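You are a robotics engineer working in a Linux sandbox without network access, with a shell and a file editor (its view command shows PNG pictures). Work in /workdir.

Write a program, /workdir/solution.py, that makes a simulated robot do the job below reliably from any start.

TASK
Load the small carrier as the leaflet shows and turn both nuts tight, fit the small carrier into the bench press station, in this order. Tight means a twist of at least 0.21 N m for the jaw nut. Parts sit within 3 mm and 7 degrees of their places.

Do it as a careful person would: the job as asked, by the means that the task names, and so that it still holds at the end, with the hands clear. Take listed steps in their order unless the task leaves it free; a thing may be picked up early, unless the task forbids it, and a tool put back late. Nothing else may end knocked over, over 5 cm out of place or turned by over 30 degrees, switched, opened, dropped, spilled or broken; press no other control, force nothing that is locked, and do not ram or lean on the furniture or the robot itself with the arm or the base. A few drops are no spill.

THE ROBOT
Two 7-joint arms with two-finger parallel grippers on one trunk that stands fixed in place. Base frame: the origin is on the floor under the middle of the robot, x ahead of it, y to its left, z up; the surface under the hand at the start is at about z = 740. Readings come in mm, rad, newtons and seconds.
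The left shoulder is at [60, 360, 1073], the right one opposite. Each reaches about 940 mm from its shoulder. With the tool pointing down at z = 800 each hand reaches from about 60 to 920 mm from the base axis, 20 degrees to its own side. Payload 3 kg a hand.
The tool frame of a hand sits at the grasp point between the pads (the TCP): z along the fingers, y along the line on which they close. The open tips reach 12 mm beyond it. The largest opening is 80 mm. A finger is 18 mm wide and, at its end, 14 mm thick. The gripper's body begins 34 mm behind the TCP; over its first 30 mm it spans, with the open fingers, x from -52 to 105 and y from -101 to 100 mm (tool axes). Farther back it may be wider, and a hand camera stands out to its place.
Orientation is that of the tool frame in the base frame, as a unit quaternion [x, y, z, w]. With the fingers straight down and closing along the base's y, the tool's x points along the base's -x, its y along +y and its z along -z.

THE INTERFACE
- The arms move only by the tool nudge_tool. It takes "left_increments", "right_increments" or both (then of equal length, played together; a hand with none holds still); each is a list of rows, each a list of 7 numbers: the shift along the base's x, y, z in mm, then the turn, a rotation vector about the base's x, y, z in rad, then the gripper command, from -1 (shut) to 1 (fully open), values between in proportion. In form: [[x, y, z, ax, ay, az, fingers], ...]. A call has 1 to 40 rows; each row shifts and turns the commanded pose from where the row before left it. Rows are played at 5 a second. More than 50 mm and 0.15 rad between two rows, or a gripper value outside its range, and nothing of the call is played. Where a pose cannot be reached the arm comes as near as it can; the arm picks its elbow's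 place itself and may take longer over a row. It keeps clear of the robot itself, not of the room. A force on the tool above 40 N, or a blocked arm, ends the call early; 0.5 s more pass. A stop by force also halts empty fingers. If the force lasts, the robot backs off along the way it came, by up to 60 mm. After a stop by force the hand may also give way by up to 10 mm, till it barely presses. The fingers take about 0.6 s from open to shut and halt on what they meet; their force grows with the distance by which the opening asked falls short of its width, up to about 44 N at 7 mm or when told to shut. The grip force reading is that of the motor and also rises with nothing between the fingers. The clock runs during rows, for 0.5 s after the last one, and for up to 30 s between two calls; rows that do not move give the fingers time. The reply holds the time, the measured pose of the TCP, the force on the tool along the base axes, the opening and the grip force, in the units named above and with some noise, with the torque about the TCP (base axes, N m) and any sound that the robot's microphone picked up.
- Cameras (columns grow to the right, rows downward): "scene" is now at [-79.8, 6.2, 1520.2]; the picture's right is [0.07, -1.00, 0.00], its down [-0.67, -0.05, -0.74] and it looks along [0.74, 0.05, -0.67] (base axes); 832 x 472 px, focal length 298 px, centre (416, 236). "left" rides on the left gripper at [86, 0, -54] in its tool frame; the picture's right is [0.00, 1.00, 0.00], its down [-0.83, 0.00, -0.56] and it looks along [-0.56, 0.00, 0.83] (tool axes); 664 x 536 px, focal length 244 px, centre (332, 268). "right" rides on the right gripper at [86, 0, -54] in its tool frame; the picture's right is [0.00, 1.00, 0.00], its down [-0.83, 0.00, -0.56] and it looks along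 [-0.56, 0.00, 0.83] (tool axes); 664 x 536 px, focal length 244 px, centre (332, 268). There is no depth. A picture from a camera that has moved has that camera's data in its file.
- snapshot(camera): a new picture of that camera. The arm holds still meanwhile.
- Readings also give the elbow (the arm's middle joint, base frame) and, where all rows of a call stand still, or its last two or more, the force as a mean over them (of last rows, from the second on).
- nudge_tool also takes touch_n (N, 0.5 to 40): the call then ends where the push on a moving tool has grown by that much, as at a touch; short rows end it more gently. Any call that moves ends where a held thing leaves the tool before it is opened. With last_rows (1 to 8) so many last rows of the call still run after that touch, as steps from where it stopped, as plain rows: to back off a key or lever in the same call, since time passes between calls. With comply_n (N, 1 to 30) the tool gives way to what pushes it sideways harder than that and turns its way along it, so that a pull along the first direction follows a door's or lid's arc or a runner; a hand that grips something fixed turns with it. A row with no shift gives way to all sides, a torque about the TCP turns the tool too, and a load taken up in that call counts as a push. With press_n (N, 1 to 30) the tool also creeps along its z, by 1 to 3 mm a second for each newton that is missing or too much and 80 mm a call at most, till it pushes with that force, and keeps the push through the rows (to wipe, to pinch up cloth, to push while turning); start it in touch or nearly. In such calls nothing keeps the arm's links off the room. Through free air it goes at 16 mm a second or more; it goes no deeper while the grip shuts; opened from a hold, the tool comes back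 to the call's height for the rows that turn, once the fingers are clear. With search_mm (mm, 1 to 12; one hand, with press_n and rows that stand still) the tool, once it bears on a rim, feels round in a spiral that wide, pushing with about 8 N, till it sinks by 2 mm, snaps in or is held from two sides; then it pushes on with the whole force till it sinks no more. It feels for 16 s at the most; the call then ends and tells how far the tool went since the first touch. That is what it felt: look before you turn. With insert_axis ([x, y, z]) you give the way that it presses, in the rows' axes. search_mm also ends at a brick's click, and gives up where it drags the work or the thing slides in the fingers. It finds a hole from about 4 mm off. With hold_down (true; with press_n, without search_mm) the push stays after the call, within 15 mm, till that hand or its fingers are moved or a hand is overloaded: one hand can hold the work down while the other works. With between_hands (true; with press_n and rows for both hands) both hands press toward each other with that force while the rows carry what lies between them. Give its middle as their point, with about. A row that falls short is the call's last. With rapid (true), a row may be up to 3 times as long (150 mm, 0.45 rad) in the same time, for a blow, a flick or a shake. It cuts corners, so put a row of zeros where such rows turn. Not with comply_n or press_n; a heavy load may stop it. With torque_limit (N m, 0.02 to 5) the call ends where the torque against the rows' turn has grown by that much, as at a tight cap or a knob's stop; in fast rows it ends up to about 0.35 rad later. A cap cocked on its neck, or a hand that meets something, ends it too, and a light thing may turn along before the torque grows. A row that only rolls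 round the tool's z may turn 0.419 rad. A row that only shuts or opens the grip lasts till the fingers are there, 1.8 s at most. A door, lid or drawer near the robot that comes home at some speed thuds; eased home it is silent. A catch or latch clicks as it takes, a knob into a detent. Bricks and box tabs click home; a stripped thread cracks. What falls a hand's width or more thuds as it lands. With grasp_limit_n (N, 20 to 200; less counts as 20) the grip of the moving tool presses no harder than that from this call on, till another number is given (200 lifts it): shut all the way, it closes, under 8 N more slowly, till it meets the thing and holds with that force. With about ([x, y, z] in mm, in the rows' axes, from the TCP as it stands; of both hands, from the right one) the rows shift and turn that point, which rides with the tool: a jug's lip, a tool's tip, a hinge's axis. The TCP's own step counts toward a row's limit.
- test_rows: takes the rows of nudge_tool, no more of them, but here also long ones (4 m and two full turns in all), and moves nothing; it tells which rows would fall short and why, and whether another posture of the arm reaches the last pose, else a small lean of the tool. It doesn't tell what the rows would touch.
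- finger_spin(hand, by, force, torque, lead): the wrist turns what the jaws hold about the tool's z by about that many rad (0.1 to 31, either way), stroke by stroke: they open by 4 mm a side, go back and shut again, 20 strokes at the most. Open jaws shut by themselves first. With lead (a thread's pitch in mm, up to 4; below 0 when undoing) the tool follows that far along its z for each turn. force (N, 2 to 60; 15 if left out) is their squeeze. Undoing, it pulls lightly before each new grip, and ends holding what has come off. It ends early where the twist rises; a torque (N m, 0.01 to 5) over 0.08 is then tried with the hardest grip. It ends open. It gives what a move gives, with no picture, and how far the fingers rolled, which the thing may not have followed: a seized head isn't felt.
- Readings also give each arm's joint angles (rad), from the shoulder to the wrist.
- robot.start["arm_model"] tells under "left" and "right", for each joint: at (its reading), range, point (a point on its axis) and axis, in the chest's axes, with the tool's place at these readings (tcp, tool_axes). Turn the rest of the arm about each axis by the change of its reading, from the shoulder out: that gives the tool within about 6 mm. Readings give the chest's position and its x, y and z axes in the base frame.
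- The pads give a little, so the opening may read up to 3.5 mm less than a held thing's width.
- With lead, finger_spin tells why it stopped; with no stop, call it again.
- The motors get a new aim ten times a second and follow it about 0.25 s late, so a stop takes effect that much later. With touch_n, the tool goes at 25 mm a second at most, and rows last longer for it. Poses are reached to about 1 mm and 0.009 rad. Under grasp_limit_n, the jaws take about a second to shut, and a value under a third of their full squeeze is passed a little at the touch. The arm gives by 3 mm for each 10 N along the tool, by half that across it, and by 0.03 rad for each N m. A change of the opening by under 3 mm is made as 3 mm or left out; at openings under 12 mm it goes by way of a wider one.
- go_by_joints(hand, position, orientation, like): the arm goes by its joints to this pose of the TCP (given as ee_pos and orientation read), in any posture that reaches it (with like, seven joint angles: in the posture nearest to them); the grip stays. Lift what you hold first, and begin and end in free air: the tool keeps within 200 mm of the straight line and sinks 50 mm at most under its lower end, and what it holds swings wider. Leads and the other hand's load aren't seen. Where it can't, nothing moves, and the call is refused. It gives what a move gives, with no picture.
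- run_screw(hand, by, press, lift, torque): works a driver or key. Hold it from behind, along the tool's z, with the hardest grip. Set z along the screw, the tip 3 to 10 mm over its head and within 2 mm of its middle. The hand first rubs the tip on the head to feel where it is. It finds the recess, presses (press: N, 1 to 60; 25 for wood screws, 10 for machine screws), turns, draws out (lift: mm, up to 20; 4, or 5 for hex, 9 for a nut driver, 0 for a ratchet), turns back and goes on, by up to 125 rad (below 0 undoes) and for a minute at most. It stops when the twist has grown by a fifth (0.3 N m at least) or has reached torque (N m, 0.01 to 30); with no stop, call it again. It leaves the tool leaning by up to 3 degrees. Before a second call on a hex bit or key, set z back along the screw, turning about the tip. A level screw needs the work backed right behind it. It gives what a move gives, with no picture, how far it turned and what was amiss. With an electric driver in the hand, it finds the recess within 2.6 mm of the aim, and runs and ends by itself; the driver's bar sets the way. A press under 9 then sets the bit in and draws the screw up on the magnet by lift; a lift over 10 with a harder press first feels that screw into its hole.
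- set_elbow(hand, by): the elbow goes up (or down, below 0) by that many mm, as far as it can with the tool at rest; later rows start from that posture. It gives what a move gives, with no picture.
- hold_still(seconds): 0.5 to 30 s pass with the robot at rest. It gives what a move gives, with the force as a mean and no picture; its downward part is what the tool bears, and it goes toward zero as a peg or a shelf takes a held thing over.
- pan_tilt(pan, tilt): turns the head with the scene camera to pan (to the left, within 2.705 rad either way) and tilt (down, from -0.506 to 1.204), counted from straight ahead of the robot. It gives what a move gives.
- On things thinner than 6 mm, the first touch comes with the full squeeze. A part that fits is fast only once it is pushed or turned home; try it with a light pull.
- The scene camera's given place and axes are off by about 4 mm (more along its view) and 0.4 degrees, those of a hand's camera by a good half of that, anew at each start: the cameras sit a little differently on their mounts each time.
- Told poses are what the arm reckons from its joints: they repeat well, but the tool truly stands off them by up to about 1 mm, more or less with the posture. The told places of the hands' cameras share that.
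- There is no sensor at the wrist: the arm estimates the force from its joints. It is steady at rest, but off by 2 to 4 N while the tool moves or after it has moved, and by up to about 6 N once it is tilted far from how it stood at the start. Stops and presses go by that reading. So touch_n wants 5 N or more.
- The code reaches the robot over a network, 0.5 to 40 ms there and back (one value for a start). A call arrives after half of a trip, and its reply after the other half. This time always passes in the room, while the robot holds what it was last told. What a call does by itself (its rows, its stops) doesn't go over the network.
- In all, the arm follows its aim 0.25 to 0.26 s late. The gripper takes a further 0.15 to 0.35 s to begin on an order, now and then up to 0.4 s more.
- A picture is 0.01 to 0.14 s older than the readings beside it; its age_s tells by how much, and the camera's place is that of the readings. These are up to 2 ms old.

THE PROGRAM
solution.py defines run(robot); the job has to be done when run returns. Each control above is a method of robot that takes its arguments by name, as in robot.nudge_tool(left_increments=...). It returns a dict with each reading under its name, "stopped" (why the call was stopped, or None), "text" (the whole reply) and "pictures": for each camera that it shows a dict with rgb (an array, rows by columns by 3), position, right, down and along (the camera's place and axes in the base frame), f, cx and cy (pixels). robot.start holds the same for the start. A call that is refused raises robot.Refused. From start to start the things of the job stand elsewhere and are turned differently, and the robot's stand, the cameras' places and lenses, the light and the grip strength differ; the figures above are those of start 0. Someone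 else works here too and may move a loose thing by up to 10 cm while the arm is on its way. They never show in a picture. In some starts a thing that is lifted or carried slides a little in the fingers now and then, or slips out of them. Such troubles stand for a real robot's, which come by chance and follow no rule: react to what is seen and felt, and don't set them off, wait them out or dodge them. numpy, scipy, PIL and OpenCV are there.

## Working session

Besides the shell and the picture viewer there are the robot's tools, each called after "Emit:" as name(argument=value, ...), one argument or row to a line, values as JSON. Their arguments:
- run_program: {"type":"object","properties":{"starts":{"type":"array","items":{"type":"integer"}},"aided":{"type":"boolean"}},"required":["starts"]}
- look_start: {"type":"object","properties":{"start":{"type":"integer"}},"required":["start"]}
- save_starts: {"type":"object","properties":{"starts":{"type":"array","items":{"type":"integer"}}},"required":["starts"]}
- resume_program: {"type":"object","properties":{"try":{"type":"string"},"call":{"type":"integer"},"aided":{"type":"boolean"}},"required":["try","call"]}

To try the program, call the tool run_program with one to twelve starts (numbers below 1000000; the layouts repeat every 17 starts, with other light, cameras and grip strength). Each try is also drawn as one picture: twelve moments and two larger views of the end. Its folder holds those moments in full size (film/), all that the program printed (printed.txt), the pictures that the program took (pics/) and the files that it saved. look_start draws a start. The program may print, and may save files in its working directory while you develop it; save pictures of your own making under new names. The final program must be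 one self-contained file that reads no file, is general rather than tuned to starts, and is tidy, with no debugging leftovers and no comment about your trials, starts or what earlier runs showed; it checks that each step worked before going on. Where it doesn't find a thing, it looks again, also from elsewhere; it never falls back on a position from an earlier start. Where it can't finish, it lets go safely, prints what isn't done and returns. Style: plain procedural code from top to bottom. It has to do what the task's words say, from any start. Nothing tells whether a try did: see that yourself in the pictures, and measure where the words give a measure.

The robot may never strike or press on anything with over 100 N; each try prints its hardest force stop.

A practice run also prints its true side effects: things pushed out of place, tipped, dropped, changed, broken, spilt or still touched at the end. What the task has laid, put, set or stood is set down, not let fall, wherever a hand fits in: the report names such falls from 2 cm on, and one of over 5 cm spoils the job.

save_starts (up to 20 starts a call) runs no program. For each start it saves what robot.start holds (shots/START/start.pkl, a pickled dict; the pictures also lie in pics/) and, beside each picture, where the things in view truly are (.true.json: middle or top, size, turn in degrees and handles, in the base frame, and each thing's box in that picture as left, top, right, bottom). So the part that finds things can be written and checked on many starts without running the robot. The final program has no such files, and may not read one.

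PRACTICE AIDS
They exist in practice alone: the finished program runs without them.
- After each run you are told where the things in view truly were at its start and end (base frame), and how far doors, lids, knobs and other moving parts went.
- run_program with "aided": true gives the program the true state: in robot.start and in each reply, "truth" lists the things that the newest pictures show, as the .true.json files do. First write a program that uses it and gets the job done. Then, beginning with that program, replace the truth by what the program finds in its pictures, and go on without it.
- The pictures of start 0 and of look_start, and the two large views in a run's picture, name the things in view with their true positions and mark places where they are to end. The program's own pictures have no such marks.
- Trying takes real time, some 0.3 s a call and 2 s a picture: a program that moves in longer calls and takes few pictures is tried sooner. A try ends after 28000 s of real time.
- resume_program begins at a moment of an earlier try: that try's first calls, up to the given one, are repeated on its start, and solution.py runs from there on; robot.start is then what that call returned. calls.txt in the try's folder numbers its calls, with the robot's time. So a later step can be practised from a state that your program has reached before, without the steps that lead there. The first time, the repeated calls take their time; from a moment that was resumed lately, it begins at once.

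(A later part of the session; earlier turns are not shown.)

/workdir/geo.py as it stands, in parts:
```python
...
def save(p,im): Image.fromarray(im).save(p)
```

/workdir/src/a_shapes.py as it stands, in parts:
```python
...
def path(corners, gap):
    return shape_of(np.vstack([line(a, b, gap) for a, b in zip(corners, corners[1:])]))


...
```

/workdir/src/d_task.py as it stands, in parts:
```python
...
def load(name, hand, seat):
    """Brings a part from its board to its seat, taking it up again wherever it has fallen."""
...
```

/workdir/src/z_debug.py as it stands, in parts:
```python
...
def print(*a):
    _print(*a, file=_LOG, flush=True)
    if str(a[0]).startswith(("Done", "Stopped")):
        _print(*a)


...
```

Emit:
run_program(
  starts=[148,149,150,151,152,153,154,155,156,157,158,159],
)

```text
start 148: the program ran to its end; ended at 1224 s after 768 calls; force stops 0; side effects: none; picture: runs/081_start148/film.png
truly, at the start (base frame, mm): small carrier middle [671.0, 99.0, 789.0], turned -103.0 degrees; carrier dowel middle [621.0, 417.0, 757.0], turned -81.0 degrees; side plate middle [684.0, 401.0, 767.0], turned -81.0 degrees; carrier dowel middle [627.0, 373.0, 757.0], turned -81.0 degrees; side plate middle [699.0, 303.0, 767.0], turned -81.0 degrees; nylon pad middle [804.0, 306.0, 758.0], turned -81.0 degrees; finned head middle [786.0, 429.0, 781.0], turned -81.0 degrees; clamp jaw middle [746.0, -119.0, 763.0], turned -83.0 degrees; short guide middle [612.0, -69.0, 764.0], turned -83.0 degrees; guide drift middle [623.0, -156.0, 761.0], turned -83.0 degrees; short guide middle [617.0, -113.0, 764.0], turned -83.0 degrees; guide drift middle [628.0, -200.0, 761.0], turned -83.0 degrees; jaw nut middle [675.0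, -87.0, 765.0], turned -83.0 degrees; jaw nut middle [684.0, -167.0, 765.0], turned -83.0 degrees; bench press station top [910.0, 90.0, 770.0], turned -90.0 degrees; jaw board middle [685.0, -127.0, 752.0], turned -83.0 degrees
truly, at the end (base frame, mm): small carrier middle [911.0, 89.0, 819.0], turned -90.0 degrees; side plate middle [916.0, 89.0, 796.0], turned 89.0 degrees; nylon pad middle [961.0, 88.0, 786.0], turned 90.0 degrees; finned head middle [961.0, 88.0, 817.0], turned -91.0 degrees; clamp jaw middle [960.0, 89.0, 849.0], turned -90.0 degrees; short guide middle [961.0, 106.0, 850.0], turned -90.0 degrees; guide drift middle [961.0, 106.0, 873.0], turned -76.0 degrees; short guide middle [960.0, 70.0, 850.0], turned -90.0 degrees; guide drift middle [960.0, 71.0, 873.0], turned -90.0 degrees; jaw nut middle [960.0, 23.0, 861.0], turned -157.0 degrees; jaw nut middle [961.0, 155.0, 861.0], turned -154.0 degrees; bench press station top [910.0, 90.0, 770.0], turned -90.0 degrees; head board middle [736.0, 359.0, 747.0], turned -81.0 degrees
Done: the carrier is loaded, its nuts are tight and it stands in the press.

start 149: the program ran to its end; ended at 1096 s after 722 calls; force stops 0; side effects: none; picture: runs/081_start149/film.png
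truly, at the start (base frame, mm): small carrier middle [652.0, 48.0, 789.0], turned -86.0 degrees; carrier dowel middle [588.0, 388.0, 757.0], turned -60.0 degrees; side plate middle [653.0, 396.0, 767.0], turned -60.0 degrees; carrier dowel middle [611.0, 349.0, 757.0], turned -60.0 degrees; side plate middle [702.0, 310.0, 767.0], turned -60.0 degrees; nylon pad middle [800.0, 351.0, 758.0], turned -60.0 degrees; finned head middle [738.0, 459.0, 781.0], turned -60.0 degrees; clamp jaw middle [853.0, -175.0, 763.0], turned -87.0 degrees; short guide middle [723.0, -115.0, 764.0], turned -87.0 degrees; guide drift middle [727.0, -203.0, 761.0], turned -87.0 degrees; short guide middle [725.0, -159.0, 764.0], turned -87.0 degrees; guide drift middle [729.0, -247.0, 761.0], turned -87.0 degrees; jaw nut middle [784.0, -139.0, 765.0], turned -87.0 degrees; jaw nut middle [787.0, -218.0, 765.0], turned -87.0 degrees; bench press station top [910.0, 90.0, 770.0], turned -90.0 degrees; jaw board middle [791.0, -178.0, 752.0], turned -87.0 degrees
truly, at the end (base frame, mm): small carrier middle [911.0, 91.0, 819.0], turned -90.0 degrees; side plate middle [917.0, 90.0, 796.0], turned -90.0 degrees; nylon pad middle [960.0, 92.0, 786.0], turned -90.0 degrees; finned head middle [960.0, 92.0, 817.0], turned -89.0 degrees; clamp jaw middle [961.0, 92.0, 849.0], turned -89.0 degrees; short guide middle [960.0, 110.0, 850.0], turned -90.0 degrees; guide drift middle [960.0, 110.0, 873.0], turned -89.0 degrees; short guide middle [961.0, 74.0, 850.0], turned -90.0 degrees; guide drift middle [960.0, 74.0, 873.0], turned 87.0 degrees; jaw nut middle [961.0, 25.0, 861.0], turned -178.0 degrees; jaw nut middle [960.0, 157.0, 861.0], turned -166.0 degrees; bench press station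 top [910.0, 90.0, 770.0], turned -90.0 degrees; head board middle [717.0, 375.0, 747.0], turned -60.0 degrees
Done: the carrier is loaded, its nuts are tight and it stands in the press.

start 150: the program ran to its end; ended at 1299 s after 788 calls; force stops 0; side effects: none; picture: runs/081_start150/film.png
truly, at the start (base frame, mm): small carrier middle [665.0, 57.0, 789.0], turned -98.0 degrees; carrier dowel middle [612.0, 431.0, 757.0], turned -83.0 degrees; side plate middle [674.0, 413.0, 767.0], turned -83.0 degrees; carrier dowel middle [617.0, 386.0, 757.0], turned -83.0 degrees; side plate middle [686.0, 313.0, 767.0], turned -83.0 degrees; nylon pad middle [791.0, 313.0, 758.0], turned -83.0 degrees; finned head middle [777.0, 437.0, 781.0], turned -83.0 degrees; clamp jaw middle [856.0, -164.0, 763.0], turned -75.0 degrees; short guide middle [716.0, -134.0, 764.0], turned -75.0 degrees; guide drift middle [739.0, -219.0, 761.0], turned -75.0 degrees; short guide middle [727.0, -176.0, 764.0], turned -75.0 degrees; guide drift middle [751.0, -261.0, 761.0], turned -75.0 degrees; jaw nut middle [781.0, -143.0, 765.0], turned -75.0 degrees; jaw nut middle [802.0, -220.0, 765.0], turned -75.0 degrees; bench press station top [910.0, 90.0, 770.0], turned -90.0 degrees; jaw board middle [796.0, -180.0, 752.0], turned -75.0 degrees
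truly, at the end (base frame, mm): small carrier middle [911.0, 91.0, 819.0], turned -90.0 degrees; side plate middle [917.0, 91.0, 796.0], turned -90.0 degrees; nylon pad middle [961.0, 91.0, 786.0], turned 90.0 degrees; finned head middle [961.0, 90.0, 817.0], turned -89.0 degrees; clamp jaw middle [961.0, 91.0, 849.0], turned -90.0 degrees; short guide middle [961.0, 108.0, 850.0], turned -91.0 degrees; guide drift middle [961.0, 108.0, 873.0], turned -104.0 degrees; short guide middle [961.0, 72.0, 850.0], turned -89.0 degrees; guide drift middle [961.0, 72.0, 873.0], turned -90.0 degrees; jaw nut middle [960.0, 25.0, 861.0], turned -167.0 degrees; jaw nut middle [960.0, 157.0, 861.0], turned -166.0 degrees; bench press station top [910.0, 90.0, 770.0], turned -90.0 degrees; head board middle [725.0, 368.0, 747.0], turned -83.0 degrees
Done: the carrier is loaded, its nuts are tight and it stands in the press.

start 151: the program ran to its end; ended at 1038 s after 700 calls; force stops 0; side effects: none; picture: runs/081_start151/film.png
truly, at the start (base frame, mm): small carrier middle [707.0, 98.0, 789.0], turned -102.0 degrees; carrier dowel middle [664.0, 510.0, 757.0], turned -115.0 degrees; side plate middle [707.0, 462.0, 767.0], turned -115.0 degrees; carrier dowel middle [645.0, 470.0, 757.0], turned -115.0 degrees; side plate middle [665.0, 372.0, 767.0], turned -115.0 degrees; nylon pad middle [755.0, 316.0, 758.0], turned -115.0 degrees; finned head middle [808.0, 428.0, 781.0], turned -115.0 degrees; clamp jaw middle [868.0, -174.0, 763.0], turned -99.0 degrees; short guide middle [752.0, -90.0, 764.0], turned -99.0 degrees; guide drift middle [739.0, -177.0, 761.0], turned -99.0 degrees; short guide middle [746.0, -134.0, 764.0],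 turned -99.0 degrees; guide drift middle [733.0, -221.0, 761.0], turned -99.0 degrees; jaw nut middle [808.0, -125.0, 765.0], turned -99.0 degrees; jaw nut middle [796.0, -204.0, 765.0], turned -99.0 degrees; bench press station top [910.0, 90.0, 770.0], turned -90.0 degrees; head board middle [727.0, 398.0, 747.0], turned -115.0 degrees
truly, at the end (base frame, mm): small carrier middle [910.0, 91.0, 819.0], turned -90.0 degrees; side plate middle [916.0, 92.0, 796.0], turned -90.0 degrees; nylon pad middle [960.0, 92.0, 786.0], turned -89.0 degrees; finned head middle [960.0, 91.0, 817.0], turned -89.0 degrees; clamp jaw middle [960.0, 92.0, 849.0], turned -89.0 degrees; short guide middle [960.0, 110.0, 850.0], turned -91.0 degrees; guide drift middle [959.0, 110.0, 873.0], turned -90.0 degrees; short guide middle [960.0, 73.0, 850.0], turned -90.0 degrees; guide drift middle [960.0, 74.0, 873.0], turned -90.0 degrees; jaw nut middle [960.0, 26.0, 861.0], turned -172.0 degrees; jaw nut middle [959.0, 157.0, 861.0], turned -166.0 degrees; bench press station top [910.0, 90.0, 770.0], turned -90.0 degrees; head board middle [727.0, 398.0, 747.0], turned -115.0 degrees
Done: the carrier is loaded, its nuts are tight and it stands in the press.

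start 152: the program ran to its end; ended at 1018 s after 690 calls; force stops 0; side effects: none; picture: runs/081_start152/film.png
truly, at the start (base frame, mm): small carrier middle [724.0, 79.0, 789.0], turned -106.0 degrees; carrier dowel middle [668.0, 429.0, 757.0], turned -87.0 degrees; side plate middle [729.0, 407.0, 767.0], turned -87.0 degrees; carrier dowel middle [670.0, 384.0, 757.0], turned -87.0 degrees; side plate middle [733.0, 307.0, 767.0], turned -87.0 degrees; nylon pad middle [839.0, 300.0, 758.0], turned -87.0 degrees; finned head middle [833.0, 424.0, 781.0], turned -87.0 degrees; clamp jaw middle [851.0, -208.0, 763.0], turned -93.0 degrees; short guide middle [727.0, -137.0, 764.0], turned -93.0 degrees; guide drift middle [723.0, -225.0, 761.0], turned -93.0 degrees; short guide middle [725.0, -181.0, 764.0], turned -93.0 degrees; guide drift middle [721.0, -268.0, 761.0], turned -93.0 degrees; jaw nut middle [786.0, -165.0, 765.0], turned -93.0 degrees; jaw nut middle [782.0, -245.0, 765.0], turned -93.0 degrees; bench press station top [910.0, 90.0, 770.0], turned -90.0 degrees; jaw board middle [789.0, -205.0, 752.0], turned -93.0 degrees
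truly, at the end (base frame, mm): small carrier middle [911.0, 89.0, 819.0], turned -90.0 degrees; side plate middle [917.0, 90.0, 796.0], turned -90.0 degrees; nylon pad middle [961.0, 89.0, 786.0], turned -90.0 degrees; finned head middle [961.0, 89.0, 817.0], turned -89.0 degrees; clamp jaw middle [960.0, 90.0, 849.0], turned -90.0 degrees; short guide middle [960.0, 107.0, 850.0], turned -91.0 degrees; guide drift middle [960.0, 106.0, 873.0], turned -90.0 degrees; short guide middle [961.0, 71.0, 850.0], turned -90.0 degrees; guide drift middle [960.0, 71.0, 873.0], turned -90.0 degrees; jaw nut middle [961.0, 23.0, 861.0], turned -167.0 degrees; jaw nut middle [960.0, 155.0, 861.0], turned -160.0 degrees; bench press station top [910.0, 90.0, 770.0], turned -90.0 degrees; head board middle [776.0, 359.0, 747.0], turned -87.0 degrees
Done: the carrier is loaded, its nuts are tight and it stands in the press.

start 153: the program ran to its end; ended at 1111 s after 721 calls; force stops 0; side effects: none; picture: runs/081_start153/film.png
truly, at the start (base frame, mm): small carrier middle [701.0, 57.0, 789.0], turned -58.0 degrees; carrier dowel middle [657.0, 482.0, 757.0], turned -95.0 degrees; side plate middle [715.0, 452.0, 767.0], turned -95.0 degrees; carrier dowel middle [654.0, 437.0, 757.0], turned -95.0 degrees; side plate middle [707.0, 352.0, 767.0], turned -95.0 degrees; nylon pad middle [811.0, 332.0, 758.0], turned -95.0 degrees; finned head middle [821.0, 456.0, 781.0], turned -95.0 degrees; clamp jaw middle [803.0, -202.0, 763.0], turned -89.0 degrees; short guide middle [675.0, -137.0, 764.0], turned -89.0 degrees; guide drift middle [676.0, -225.0, 761.0], turned -89.0 degrees; short guide middle [675.0, -181.0, 764.0], turned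 -89.0 degrees; guide drift middle [676.0, -269.0, 761.0], turned -89.0 degrees; jaw nut middle [735.0, -162.0, 765.0], turned -89.0 degrees; jaw nut middle [736.0, -242.0, 765.0], turned -89.0 degrees; bench press station top [910.0, 90.0, 770.0], turned -90.0 degrees; jaw board middle [741.0, -202.0, 752.0], turned -89.0 degrees
truly, at the end (base frame, mm): small carrier middle [911.0, 91.0, 819.0], turned -90.0 degrees; side plate middle [916.0, 91.0, 796.0], turned -90.0 degrees; nylon pad middle [961.0, 90.0, 786.0], turned -90.0 degrees; finned head middle [961.0, 90.0, 817.0], turned -90.0 degrees; clamp jaw middle [961.0, 91.0, 849.0], turned -90.0 degrees; short guide middle [961.0, 108.0, 850.0], turned -90.0 degrees; guide drift middle [961.0, 109.0, 873.0], turned -90.0 degrees; short guide middle [961.0, 72.0, 850.0], turned -90.0 degrees; guide drift middle [961.0, 72.0, 873.0], turned -94.0 degrees; jaw nut middle [960.0, 25.0, 861.0], turned -176.0 degrees; jaw nut middle [960.0, 157.0, 861.0], turned 172.0 degrees; bench press station top [910.0, 90.0, 770.0], turned -90.0 degrees; head board middle [756.0, 399.0, 747.0], turned -95.0 degrees
Done: the carrier is loaded, its nuts are tight and it stands in the press.

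start 154: the program ran to its end; ended at 992 s after 677 calls; force stops 0; side effects: none; picture: runs/081_start154/film.png
truly, at the start (base frame, mm): small carrier middle [653.0, 122.0, 789.0], turned -89.0 degrees; carrier dowel middle [652.0, 483.0, 757.0], turned -105.0 degrees; side plate middle [704.0, 444.0, 767.0], turned -105.0 degrees; carrier dowel middle [641.0, 440.0, 757.0], turned -105.0 degrees; side plate middle [678.0, 347.0, 767.0], turned -105.0 degrees; nylon pad middle [777.0, 309.0, 758.0], turned -105.0 degrees; finned head middle [808.0, 429.0, 781.0], turned -105.0 degrees; clamp jaw middle [769.0, -145.0, 763.0], turned -107.0 degrees; short guide middle [667.0, -45.0, 764.0], turned -107.0 degrees; guide drift middle [641.0, -129.0, 761.0], turned -107.0 degrees; short guide middle [654.0, -87.0, 764.0], turned -107.0 degrees; guide drift middle [628.0, -171.0, 761.0], turned -107.0 degrees; jaw nut middle [717.0, -87.0, 765.0], turned -107.0 degrees; jaw nut middle [693.0, -164.0, 765.0], turned -107.0 degrees; bench press station top [910.0, 90.0, 770.0], turned -90.0 degrees; jaw board middle [710.0, -127.0, 752.0], turned -107.0 degrees
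truly, at the end (base frame, mm): small carrier middle [911.0, 90.0, 819.0], turned -90.0 degrees; side plate middle [917.0, 90.0, 796.0], turned -90.0 degrees; nylon pad middle [960.0, 90.0, 786.0], turned -90.0 degrees; finned head middle [960.0, 90.0, 817.0], turned -90.0 degrees; clamp jaw middle [960.0, 90.0, 849.0], turned -90.0 degrees; short guide middle [960.0, 108.0, 850.0], turned -89.0 degrees; guide drift middle [960.0, 108.0, 873.0], turned -90.0 degrees; short guide middle [960.0, 72.0, 850.0], turned -89.0 degrees; guide drift middle [960.0, 72.0, 873.0], turned -72.0 degrees; jaw nut middle [960.0, 24.0, 861.0], turned -150.0 degrees; jaw nut middle [961.0, 156.0, 861.0], turned -147.0 degrees; bench press station top [910.0, 90.0, 770.0], turned -90.0 degrees; head board middle [734.0, 384.0, 747.0], turned -105.0 degrees
Done: the carrier is loaded, its nuts are tight and it stands in the press.

start 155: the program ran to its end; ended at 1150 s after 721 calls; force stops 0; side effects: none; picture: runs/081_start155/film.png
truly, at the start (base frame, mm): small carrier middle [682.0, 93.0, 789.0], turned -90.0 degrees; carrier dowel middle [610.0, 397.0, 757.0], turned -85.0 degrees; side plate middle [672.0, 377.0, 767.0], turned -85.0 degrees; carrier dowel middle [613.0, 352.0, 757.0], turned -85.0 degrees; side plate middle [680.0, 277.0, 767.0], turned -85.0 degrees; nylon pad middle [785.0, 274.0, 758.0], turned -85.0 degrees; finned head middle [775.0, 397.0, 781.0], turned -85.0 degrees; clamp jaw middle [708.0, -104.0, 763.0], turned -88.0 degrees; short guide middle [579.0, -43.0, 764.0], turned -88.0 degrees; guide drift middle [582.0, -131.0, 761.0], turned -88.0 degrees; short guide middle [581.0, -87.0, 764.0], turned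 -88.0 degrees; guide drift middle [584.0, -175.0, 761.0], turned -88.0 degrees; jaw nut middle [640.0, -67.0, 765.0], turned -88.0 degrees; jaw nut middle [643.0, -147.0, 765.0], turned -88.0 degrees; bench press station top [910.0, 90.0, 770.0], turned -90.0 degrees; jaw board middle [647.0, -107.0, 752.0], turned -88.0 degrees
truly, at the end (base frame, mm): small carrier middle [911.0, 91.0, 819.0], turned -90.0 degrees; side plate middle [916.0, 90.0, 796.0], turned -90.0 degrees; nylon pad middle [960.0, 91.0, 786.0], turned -90.0 degrees; finned head middle [961.0, 91.0, 817.0], turned -90.0 degrees; clamp jaw middle [960.0, 91.0, 849.0], turned -89.0 degrees; short guide middle [961.0, 108.0, 850.0], turned -89.0 degrees; guide drift middle [960.0, 108.0, 873.0], turned -89.0 degrees; short guide middle [961.0, 73.0, 850.0], turned -88.0 degrees; guide drift middle [961.0, 72.0, 873.0], turned -89.0 degrees; jaw nut middle [961.0, 25.0, 861.0], turned -149.0 degrees; jaw nut middle [960.0, 157.0, 861.0], turned -161.0 degrees; bench press station top [910.0, 90.0, 770.0], turned -90.0 degrees; head board middle [721.0, 331.0, 747.0], turned -85.0 degrees
Done: the carrier is loaded, its nuts are tight and it stands in the press.

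start 156: the program ran to its end; ended at 1048 s after 703 calls; force stops 0; side effects: none; picture: runs/081_start156/film.png
truly, at the start (base frame, mm): small carrier middle [668.0, 92.0, 789.0], turned -86.0 degrees; carrier dowel middle [648.0, 437.0, 757.0], turned -98.0 degrees; side plate middle [705.0, 405.0, 767.0], turned -98.0 degrees; carrier dowel middle [642.0, 393.0, 757.0], turned -98.0 degrees; side plate middle [691.0, 305.0, 767.0], turned -98.0 degrees; nylon pad middle [794.0, 280.0, 758.0], turned -98.0 degrees; finned head middle [810.0, 402.0, 781.0], turned -98.0 degrees; clamp jaw middle [743.0, -135.0, 763.0], turned -98.0 degrees; short guide middle [626.0, -52.0, 764.0], turned -98.0 degrees; guide drift middle [614.0, -139.0, 761.0], turned -98.0 degrees; short guide middle [620.0, -95.0, 764.0], turned -98.0 degrees; guide drift middle [608.0, -182.0, 761.0], turned -98.0 degrees; jaw nut middle [682.0, -86.0, 765.0], turned -98.0 degrees; jaw nut middle [671.0, -165.0, 765.0], turned -98.0 degrees; bench press station top [910.0, 90.0, 770.0], turned -90.0 degrees; jaw board middle [681.0, -126.0, 752.0], turned -98.0 degrees
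truly, at the end (base frame, mm): small carrier middle [911.0, 92.0, 819.0], turned -90.0 degrees; side plate middle [916.0, 92.0, 796.0], turned -90.0 degrees; nylon pad middle [960.0, 92.0, 786.0], turned -90.0 degrees; finned head middle [960.0, 91.0, 817.0], turned -90.0 degrees; clamp jaw middle [960.0, 93.0, 849.0], turned -90.0 degrees; short guide middle [960.0, 109.0, 850.0], turned -89.0 degrees; guide drift middle [960.0, 109.0, 873.0], turned -89.0 degrees; short guide middle [961.0, 73.0, 850.0], turned -88.0 degrees; guide drift middle [961.0, 73.0, 873.0], turned -89.0 degrees; jaw nut middle [961.0, 26.0, 861.0], turned -166.0 degrees; jaw nut middle [960.0, 158.0, 861.0], turned -165.0 degrees; bench press station top [910.0, 90.0, 770.0], turned -90.0 degrees; head board middle [743.0, 349.0, 747.0], turned -98.0 degrees
Done: the carrier is loaded, its nuts are tight and it stands in the press.

start 157: the program ran to its end; ended at 1319 s after 805 calls; force stops 0; side effects: none; picture: runs/081_start157/film.png
truly, at the start (base frame, mm): small carrier middle [673.0, 50.0, 789.0], turned -93.0 degrees; carrier dowel middle [595.0, 427.0, 757.0], turned -99.0 degrees; side plate middle [650.0, 393.0, 767.0], turned -99.0 degrees; carrier dowel middle [588.0, 383.0, 757.0], turned -99.0 degrees; side plate middle [635.0, 294.0, 767.0], turned -99.0 degrees; nylon pad middle [736.0, 266.0, 758.0], turned -99.0 degrees; finned head middle [756.0, 388.0, 781.0], turned -99.0 degrees; clamp jaw middle [736.0, -150.0, 763.0], turned -92.0 degrees; short guide middle [611.0, -80.0, 764.0], turned -92.0 degrees; guide drift middle [608.0, -168.0, 761.0], turned -92.0 degrees; short guide middle [610.0, -124.0, 764.0], turned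 -92.0 degrees; guide drift middle [607.0, -212.0, 761.0], turned -92.0 degrees; jaw nut middle [670.0, -108.0, 765.0], turned -92.0 degrees; jaw nut middle [667.0, -188.0, 765.0], turned -92.0 degrees; bench press station top [910.0, 90.0, 770.0], turned -90.0 degrees; jaw board middle [674.0, -148.0, 752.0], turned -92.0 degrees
truly, at the end (base frame, mm): small carrier middle [909.0, 91.0, 819.0], turned -90.0 degrees; side plate middle [915.0, 91.0, 796.0], turned -90.0 degrees; nylon pad middle [958.0, 91.0, 786.0], turned -90.0 degrees; finned head middle [958.0, 91.0, 817.0], turned -90.0 degrees; clamp jaw middle [958.0, 91.0, 849.0], turned -90.0 degrees; short guide middle [957.0, 109.0, 850.0], turned -90.0 degrees; guide drift middle [957.0, 109.0, 873.0], turned -89.0 degrees; short guide middle [957.0, 73.0, 850.0], turned -90.0 degrees; guide drift middle [957.0, 73.0, 873.0], turned -89.0 degrees; jaw nut middle [959.0, 25.0, 861.0], turned -144.0 degrees; jaw nut middle [958.0, 157.0, 861.0], turned -156.0 degrees; bench press station top [910.0, 90.0, 770.0], turned -90.0 degrees; head board middle [687.0, 336.0, 747.0], turned -99.0 degrees
Done: the carrier is loaded, its nuts are tight and it stands in the press.

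start 158: the program ran to its end; ended at 1014 s after 685 calls; force stops 0; side effects: none; picture: runs/081_start158/film.png
truly, at the start (base frame, mm): small carrier middle [723.0, 83.0, 789.0], turned -92.0 degrees; carrier dowel middle [657.0, 506.0, 757.0], turned -115.0 degrees; side plate middle [701.0, 458.0, 767.0], turned -115.0 degrees; carrier dowel middle [638.0, 465.0, 757.0], turned -115.0 degrees; side plate middle [659.0, 367.0, 767.0], turned -115.0 degrees; nylon pad middle [749.0, 312.0, 758.0], turned -115.0 degrees; finned head middle [801.0, 424.0, 781.0], turned -115.0 degrees; clamp jaw middle [778.0, -120.0, 763.0], turned -67.0 degrees; short guide middle [635.0, -109.0, 764.0], turned -67.0 degrees; guide drift middle [669.0, -190.0, 761.0], turned -67.0 degrees; short guide middle [652.0, -149.0, 764.0], turned -67.0 degrees; guide drift middle [687.0, -230.0, 761.0], turned -67.0 degrees; jaw nut middle [701.0, -109.0, 765.0], turned -67.0 degrees; jaw nut middle [732.0, -183.0, 765.0], turned -67.0 degrees; bench press station top [910.0, 90.0, 770.0], turned -90.0 degrees; jaw board middle [721.0, -144.0, 752.0], turned -67.0 degrees
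truly, at the end (base frame, mm): small carrier middle [910.0, 90.0, 819.0], turned -90.0 degrees; side plate middle [916.0, 90.0, 796.0], turned -90.0 degrees; nylon pad middle [959.0, 90.0, 786.0], turned -90.0 degrees; finned head middle [960.0, 90.0, 817.0], turned -90.0 degrees; clamp jaw middle [959.0, 91.0, 849.0], turned -90.0 degrees; short guide middle [960.0, 108.0, 850.0], turned -90.0 degrees; guide drift middle [960.0, 108.0, 873.0], turned -91.0 degrees; short guide middle [960.0, 72.0, 850.0], turned -90.0 degrees; guide drift middle [960.0, 72.0, 873.0], turned -91.0 degrees; jaw nut middle [960.0, 24.0, 861.0], turned -165.0 degrees; jaw nut middle [959.0, 156.0, 861.0], turned -159.0 degrees; bench press station top [910.0, 90.0, 770.0], turned -90.0 degrees; head board middle [721.0, 393.0, 747.0], turned -115.0 degrees
Done: the carrier is loaded, its nuts are tight and it stands in the press.

start 159: the program ran to its end; ended at 1114 s after 711 calls; force stops 0; side effects: none; picture: runs/081_start159/film.png
truly, at the start (base frame, mm): small carrier middle [711.0, 85.0, 789.0], turned -107.0 degrees; carrier dowel middle [669.0, 512.0, 757.0], turned -107.0 degrees; side plate middle [719.0, 471.0, 767.0], turned -107.0 degrees; carrier dowel middle [655.0, 469.0, 757.0], turned -107.0 degrees; side plate middle [689.0, 375.0, 767.0], turned -107.0 degrees; nylon pad middle [786.0, 333.0, 758.0], turned -107.0 degrees; finned head middle [823.0, 451.0, 781.0], turned -107.0 degrees; clamp jaw middle [775.0, -143.0, 763.0], turned -58.0 degrees; short guide middle [632.0, -153.0, 764.0], turned -58.0 degrees; guide drift middle [678.0, -228.0, 761.0], turned -58.0 degrees; short guide middle [655.0, -191.0, 764.0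], turned -58.0 degrees; guide drift middle [701.0, -266.0, 761.0], turned -58.0 degrees; jaw nut middle [697.0, -144.0, 765.0], turned -58.0 degrees; jaw nut middle [739.0, -212.0, 765.0], turned -58.0 degrees; bench press station top [910.0, 90.0, 770.0], turned -90.0 degrees; jaw board middle [722.0, -176.0, 752.0], turned -58.0 degrees
truly, at the end (base frame, mm): small carrier middle [910.0, 89.0, 819.0], turned -90.0 degrees; side plate middle [916.0, 89.0, 796.0], turned -90.0 degrees; nylon pad middle [960.0, 88.0, 786.0], turned -90.0 degrees; finned head middle [960.0, 88.0, 817.0], turned -91.0 degrees; clamp jaw middle [960.0, 88.0, 849.0], turned -90.0 degrees; short guide middle [960.0, 106.0, 850.0], turned -91.0 degrees; guide drift middle [960.0, 106.0, 873.0], turned -90.0 degrees; short guide middle [960.0, 70.0, 850.0], turned -90.0 degrees; guide drift middle [960.0, 70.0, 873.0], turned -90.0 degrees; jaw nut middle [960.0, 23.0, 861.0], turned -153.0 degrees; jaw nut middle [960.0, 155.0, 861.0], turned -148.0 degrees; bench press station top [910.0, 90.0, 770.0], turned -90.0 degrees; head board middle [747.0, 410.0, 747.0], turned -107.0 degrees
Done: the carrier is loaded, its nuts are tight and it stands in the press.
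```

```bash
cd /workdir && for s in 148 149 150 151 152 153 154 155 156 157 158 159; do python3 - <<EOF
import glob,json,os
d='runs/081_start$s'
hi=[]
for f in sorted(glob.glob(d+'/pics/*.json')):
    if 'true' in f: continue
    j=json.load(open(f))
    n=os.path.basename(f)
    p=j.get('position')
    if p and 'scene' not in n and p[2]>1030: hi.append(n[:-5])
print($s, len(glob.glob(d+'/pics/*.png')), hi)
EOF
done; ls runs/081_start148; head -5 runs/081_start148/calls.txt; cat runs/081_start148/printed.txt
```

```text
148 142 ['000_left', '000_right', '003_right', '008_left', '012_left', '015_left', '106_left', '109_left', '112_left', '116_left', '137_left', '140_left', '143_left', '146_left', '247_left', '250_left', '253_left', '256_left']
149 128 ['000_left', '000_right', '003_right', '008_left', '012_left', '015_left', '679_right', '682_right', '685_right', '688_right']
150 142 ['000_left', '000_right', '003_right', '008_left', '012_left', '015_left', '116_left', '119_left', '123_left', '126_left', '141_left', '144_left', '147_left', '168_left', '171_left', '174_left', '177_left']
151 122 ['000_left', '000_right', '003_right', '008_left', '012_left', '015_left']
152 121 ['000_left', '000_right', '003_right', '008_left', '012_left', '015_left']
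153 126 ['000_left', '000_right', '003_right', '008_left', '012_left', '015_left', '676_right', '680_right', '683_right', '686_right']
154 118 ['000_left', '000_right', '003_right', '008_left', '012_left', '015_left']
155 128 ['000_left', '000_right', '003_right', '008_left', '012_left', '015_left', '205_left', '209_left', '212_left', '215_left', '218_left']
156 120 ['000_left', '000_right', '003_right', '008_left', '012_left', '015_left']
157 145 ['000_left', '000_right', '003_right', '008_left', '012_left', '015_left', '148_left', '151_left', '155_left', '158_left', '161_left', '192_left', '196_left', '199_left', '202_left', '205_left', '235_left', '240_left', '244_left', '247_left', '250_left']
158 119 ['000_left', '000_right', '003_right', '008_left', '012_left', '015_left']
159 126 ['000_left', '000_right', '003_right', '008_left', '012_left', '015_left', '178_left', '181_left', '184_left', '187_left']
calls.txt
film
film.png
pics
printed.txt
solution.py
1 1.8 s nudge_tool
2 2.8 s hold_still
3 2.8 s snapshot
4 7.3 s nudge_tool
5 9.8 s nudge_tool
Done: the carrier is loaded, its nuts are tight and it stands in the press.
```

View /workdir/runs/081_start157/film.png

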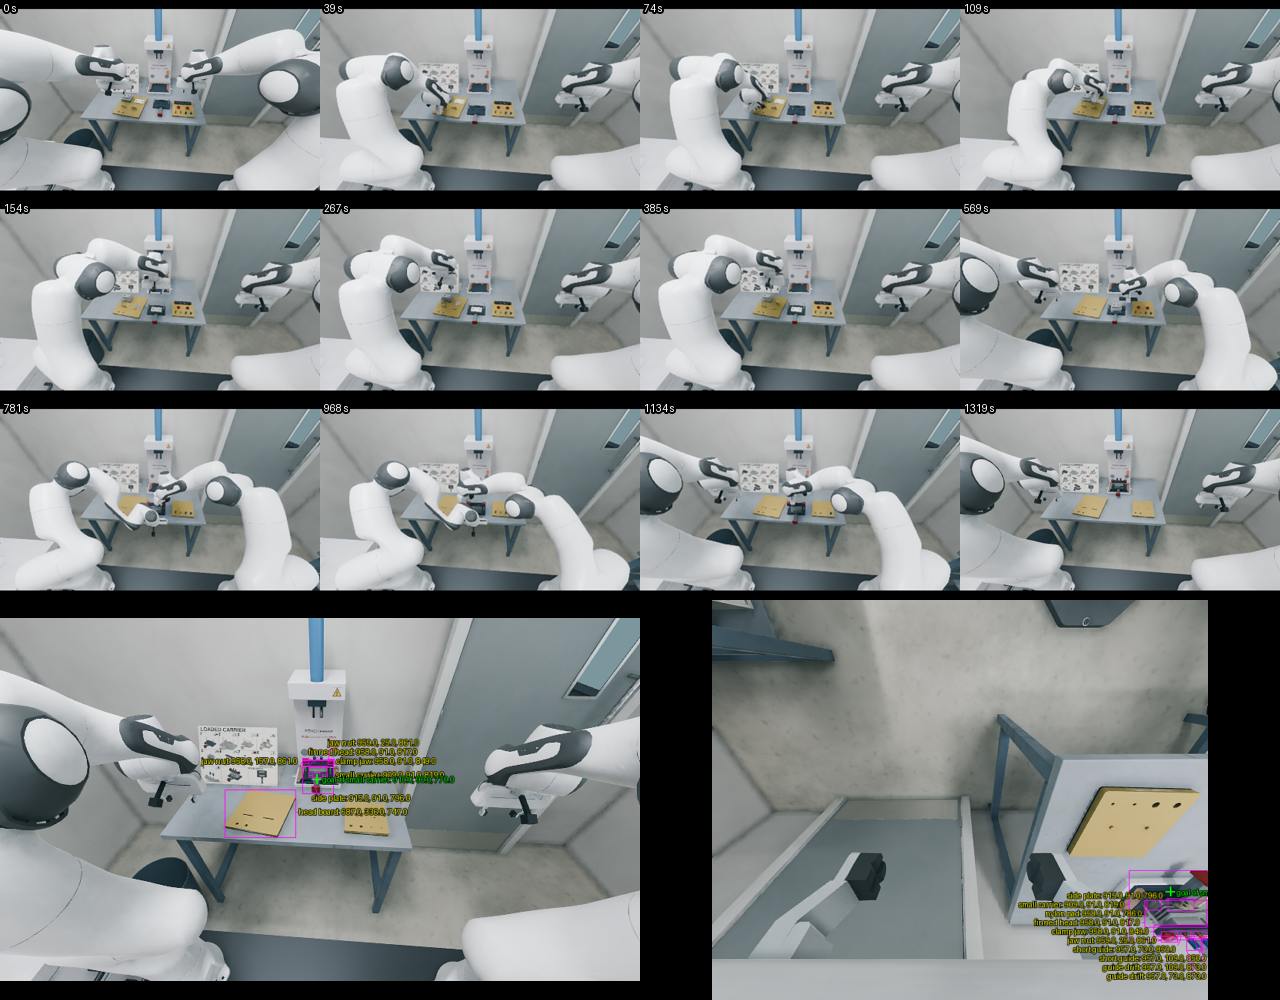

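```bash
cd /workdir && cat mont.py | head -30; ./mont.py 081_start148 95 165 6 300 && cp /tmp/m.png /tmp/a.png; ./mont.py 081_start149 655 722 5 330 && cp /tmp/m.png /tmp/b.png;  ./mont.py 081_start157 130 260 7 260 && cp /tmp/m.png /tmp/c.png
```

```text
#!/usr/bin/env python3
"""mont.py RUN from to [cols] [W]: montage of pictures by call number"""
import glob,json,os,sys
from PIL import Image,ImageDraw
D=f'/workdir/runs/{sys.argv[1]}/';a,b=int(sys.argv[2]),int(sys.argv[3]);C=int(sys.argv[4]) if len(sys.argv)>4 else 4;W=int(sys.argv[5]) if len(sys.argv)>5 else 480
snaps=[l.split() for l in open(D+'calls.txt') if 'snapshot' in l]
fs=[f for f in sorted(glob.glob(D+'pics/*.png')) if not os.path.basename(f).startswith('000')]
P=[(f,c) for f,c in zip(fs,snaps) if a<=int(c[0])<=b]
H=int(W*446/664)
im=Image.new('RGB',(W*C,H*((len(P)+C-1)//C)))
for i,(f,c) in enumerate(P):
    j=json.load(open(f[:-4]+'.json')); print(os.path.basename(f),'c'+c[0],c[1],[round(x) for x in j['position']])
    t=Image.open(f).convert('RGB').crop((0,0,664,446)).resize((W,H)); ImageDraw.Draw(t).text((4,4),os.path.basename(f)+' c'+c[0],fill=(255,0,255)); im.paste(t,(W*(i%C),H*(i//C)))
im.save('/tmp/m.png')
116_left.png c97 125.6 [550, 230, 1048]
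120_left.png c100 154.7 [823, 320, 874]
123_left.png c103 160.7 [684, 370, 872]
127_left.png c106 166.6 [710, 225, 872]
137_left.png c114 185.0 [620, 358, 1050]
140_left.png c117 188.2 [620, 339, 1048]
143_left.png c120 190.6 [550, 419, 1048]
146_left.png c123 193.1 [550, 257, 1049]
150_left.png c126 224.7 [832, 287, 874]
153_left.png c129 230.6 [693, 342, 872]
157_left.png c132 236.5 [715, 194, 873]
166_left.png c140 257.4 [750, 173, 839]
170_left.png c144 261.1 [697, 175, 850]
176_left.png c149 265.4 [640, 178, 847]
185_left.png c158 274.7 [642, 178, 858]
189_left.png c161 279.5 [685, 386, 871]
715_right.png c659 960.9 [636, -17, 932]
724_right.png c667 970.6 [637, -18, 935]
728_left.png c671 981.8 [433, 91, 827]
737_left.png c680 995.9 [592, 92, 846]
741_left.png c684 1000.9 [608, 92, 977]
765_left.png c707 1056.5 [636, 90, 977]
780_left.png c721 1086.3 [635, 91, 978]
155_left.png c130 165.7 [578, 218, 1049]
158_left.png c133 168.1 [508, 297, 1048]
161_left.png c136 170.7 [508, 138, 1049]
165_left.png c139 207.6 [756, 276, 870]
168_left.png c142 213.6 [621, 336, 869]
172_left.png c145 219.6 [638, 188, 869]
182_left.png c154 248.9 [709, 362, 835]
192_left.png c163 261.1 [542, 92, 1050]
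196_left.png c166 267.8 [587, 336, 1049]
199_left.png c169 271.5 [610, 276, 1049]
202_left.png c172 274.0 [540, 356, 1048]
205_left.png c175 276.6 [540, 196, 1049]
209_left.png c178 313.6 [795, 281, 872]
212_left.png c181 319.3 [657, 340, 870]
215_left.png c184 325.3 [677, 192, 872]
225_left.png c193 360.1 [592, 326, 782]
235_left.png c202 371.1 [541, 91, 1049]
240_left.png c207 382.0 [586, 337, 1049]
244_left.png c210 385.3 [579, 277, 1050]
247_left.png c213 387.7 [509, 356, 1048]
250_left.png c216 390.3 [509, 197, 1049]
254_left.png c219 427.0 [774, 282, 893]
257_left.png c222 432.8 [638, 340, 891]
260_left.png c225 438.5 [656, 193, 892]
269_left.png c233 464.9 [717, 291, 862]
273_left.png c237 468.4 [701, 235, 872]
278_left.png c242 472.6 [685, 176, 868]
286_left.png c250 481.5 [685, 175, 870]
290_left.png c253 486.6 [662, 478, 872]
```

View /tmp/a.png

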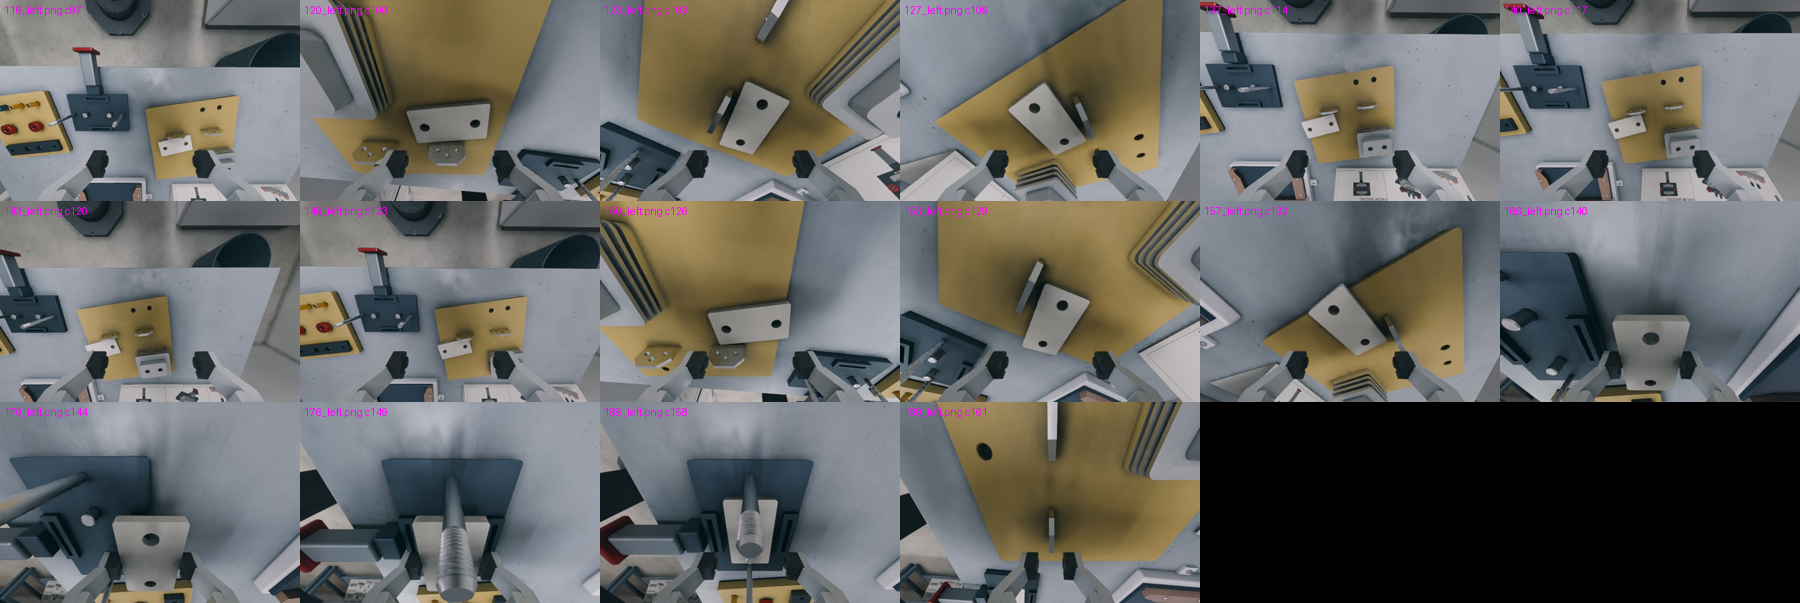

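View /tmp/c.png

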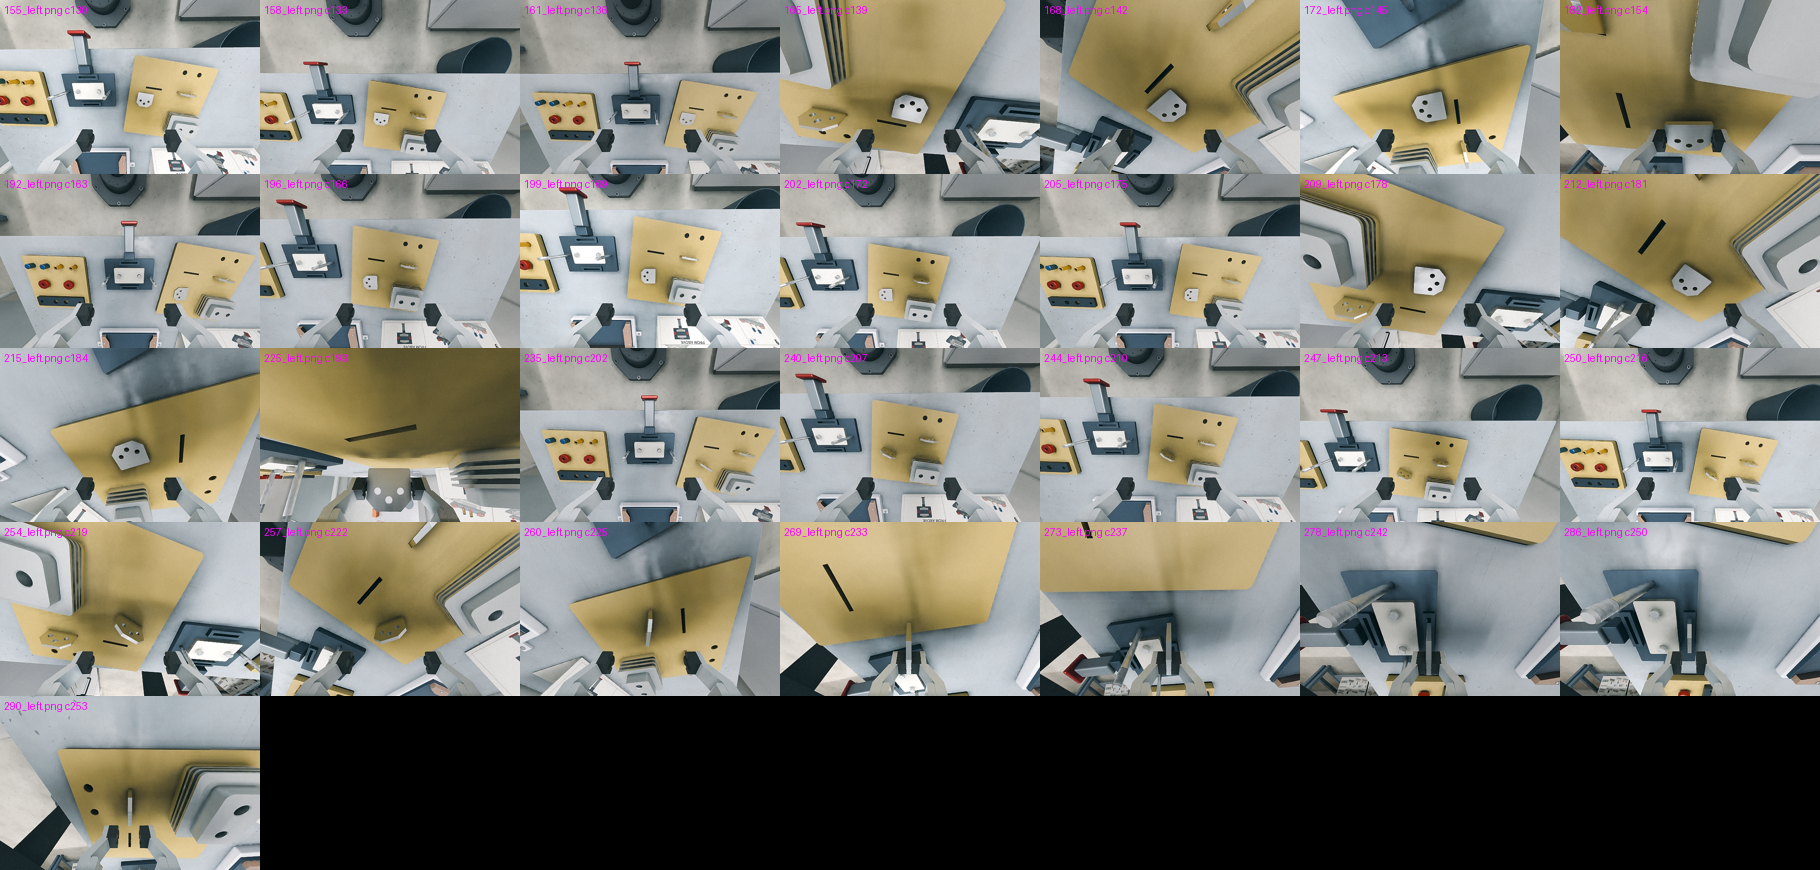

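```bash
cd /workdir && cat > /tmp/ev.py <<'EOF'
import glob,json,os
from PIL import Image,ImageDraw
ev=[(148,106),(148,247),(149,679),(150,116),(150,168),(153,676),(155,205),(159,178)]
W=300;H=int(W*446/664)
im=Image.new('RGB',(W*6,H*len(ev)))
for r,(s,n) in enumerate(ev):
    fs=sorted(glob.glob(f'runs/081_start{s}/pics/*.png'))
    i=[k for k,f in enumerate(fs) if os.path.basename(f).startswith('%03d_'%n)][0]
    sel=[fs[i-2],fs[i-1],fs[i+1],fs[i+4],fs[i+5],fs[i+7]]
    for c,f in enumerate(sel):
        t=Image.open(f).convert('RGB').crop((0,0,664,446)).resize((W,H)); ImageDraw.Draw(t).text((4,4),f'{s} '+os.path.basename(f),fill=(255,0,255)); im.paste(t,(W*c,H*r))
im.save('/tmp/e.png')
EOF
python3 /tmp/ev.py
```

```text
(no output)
```

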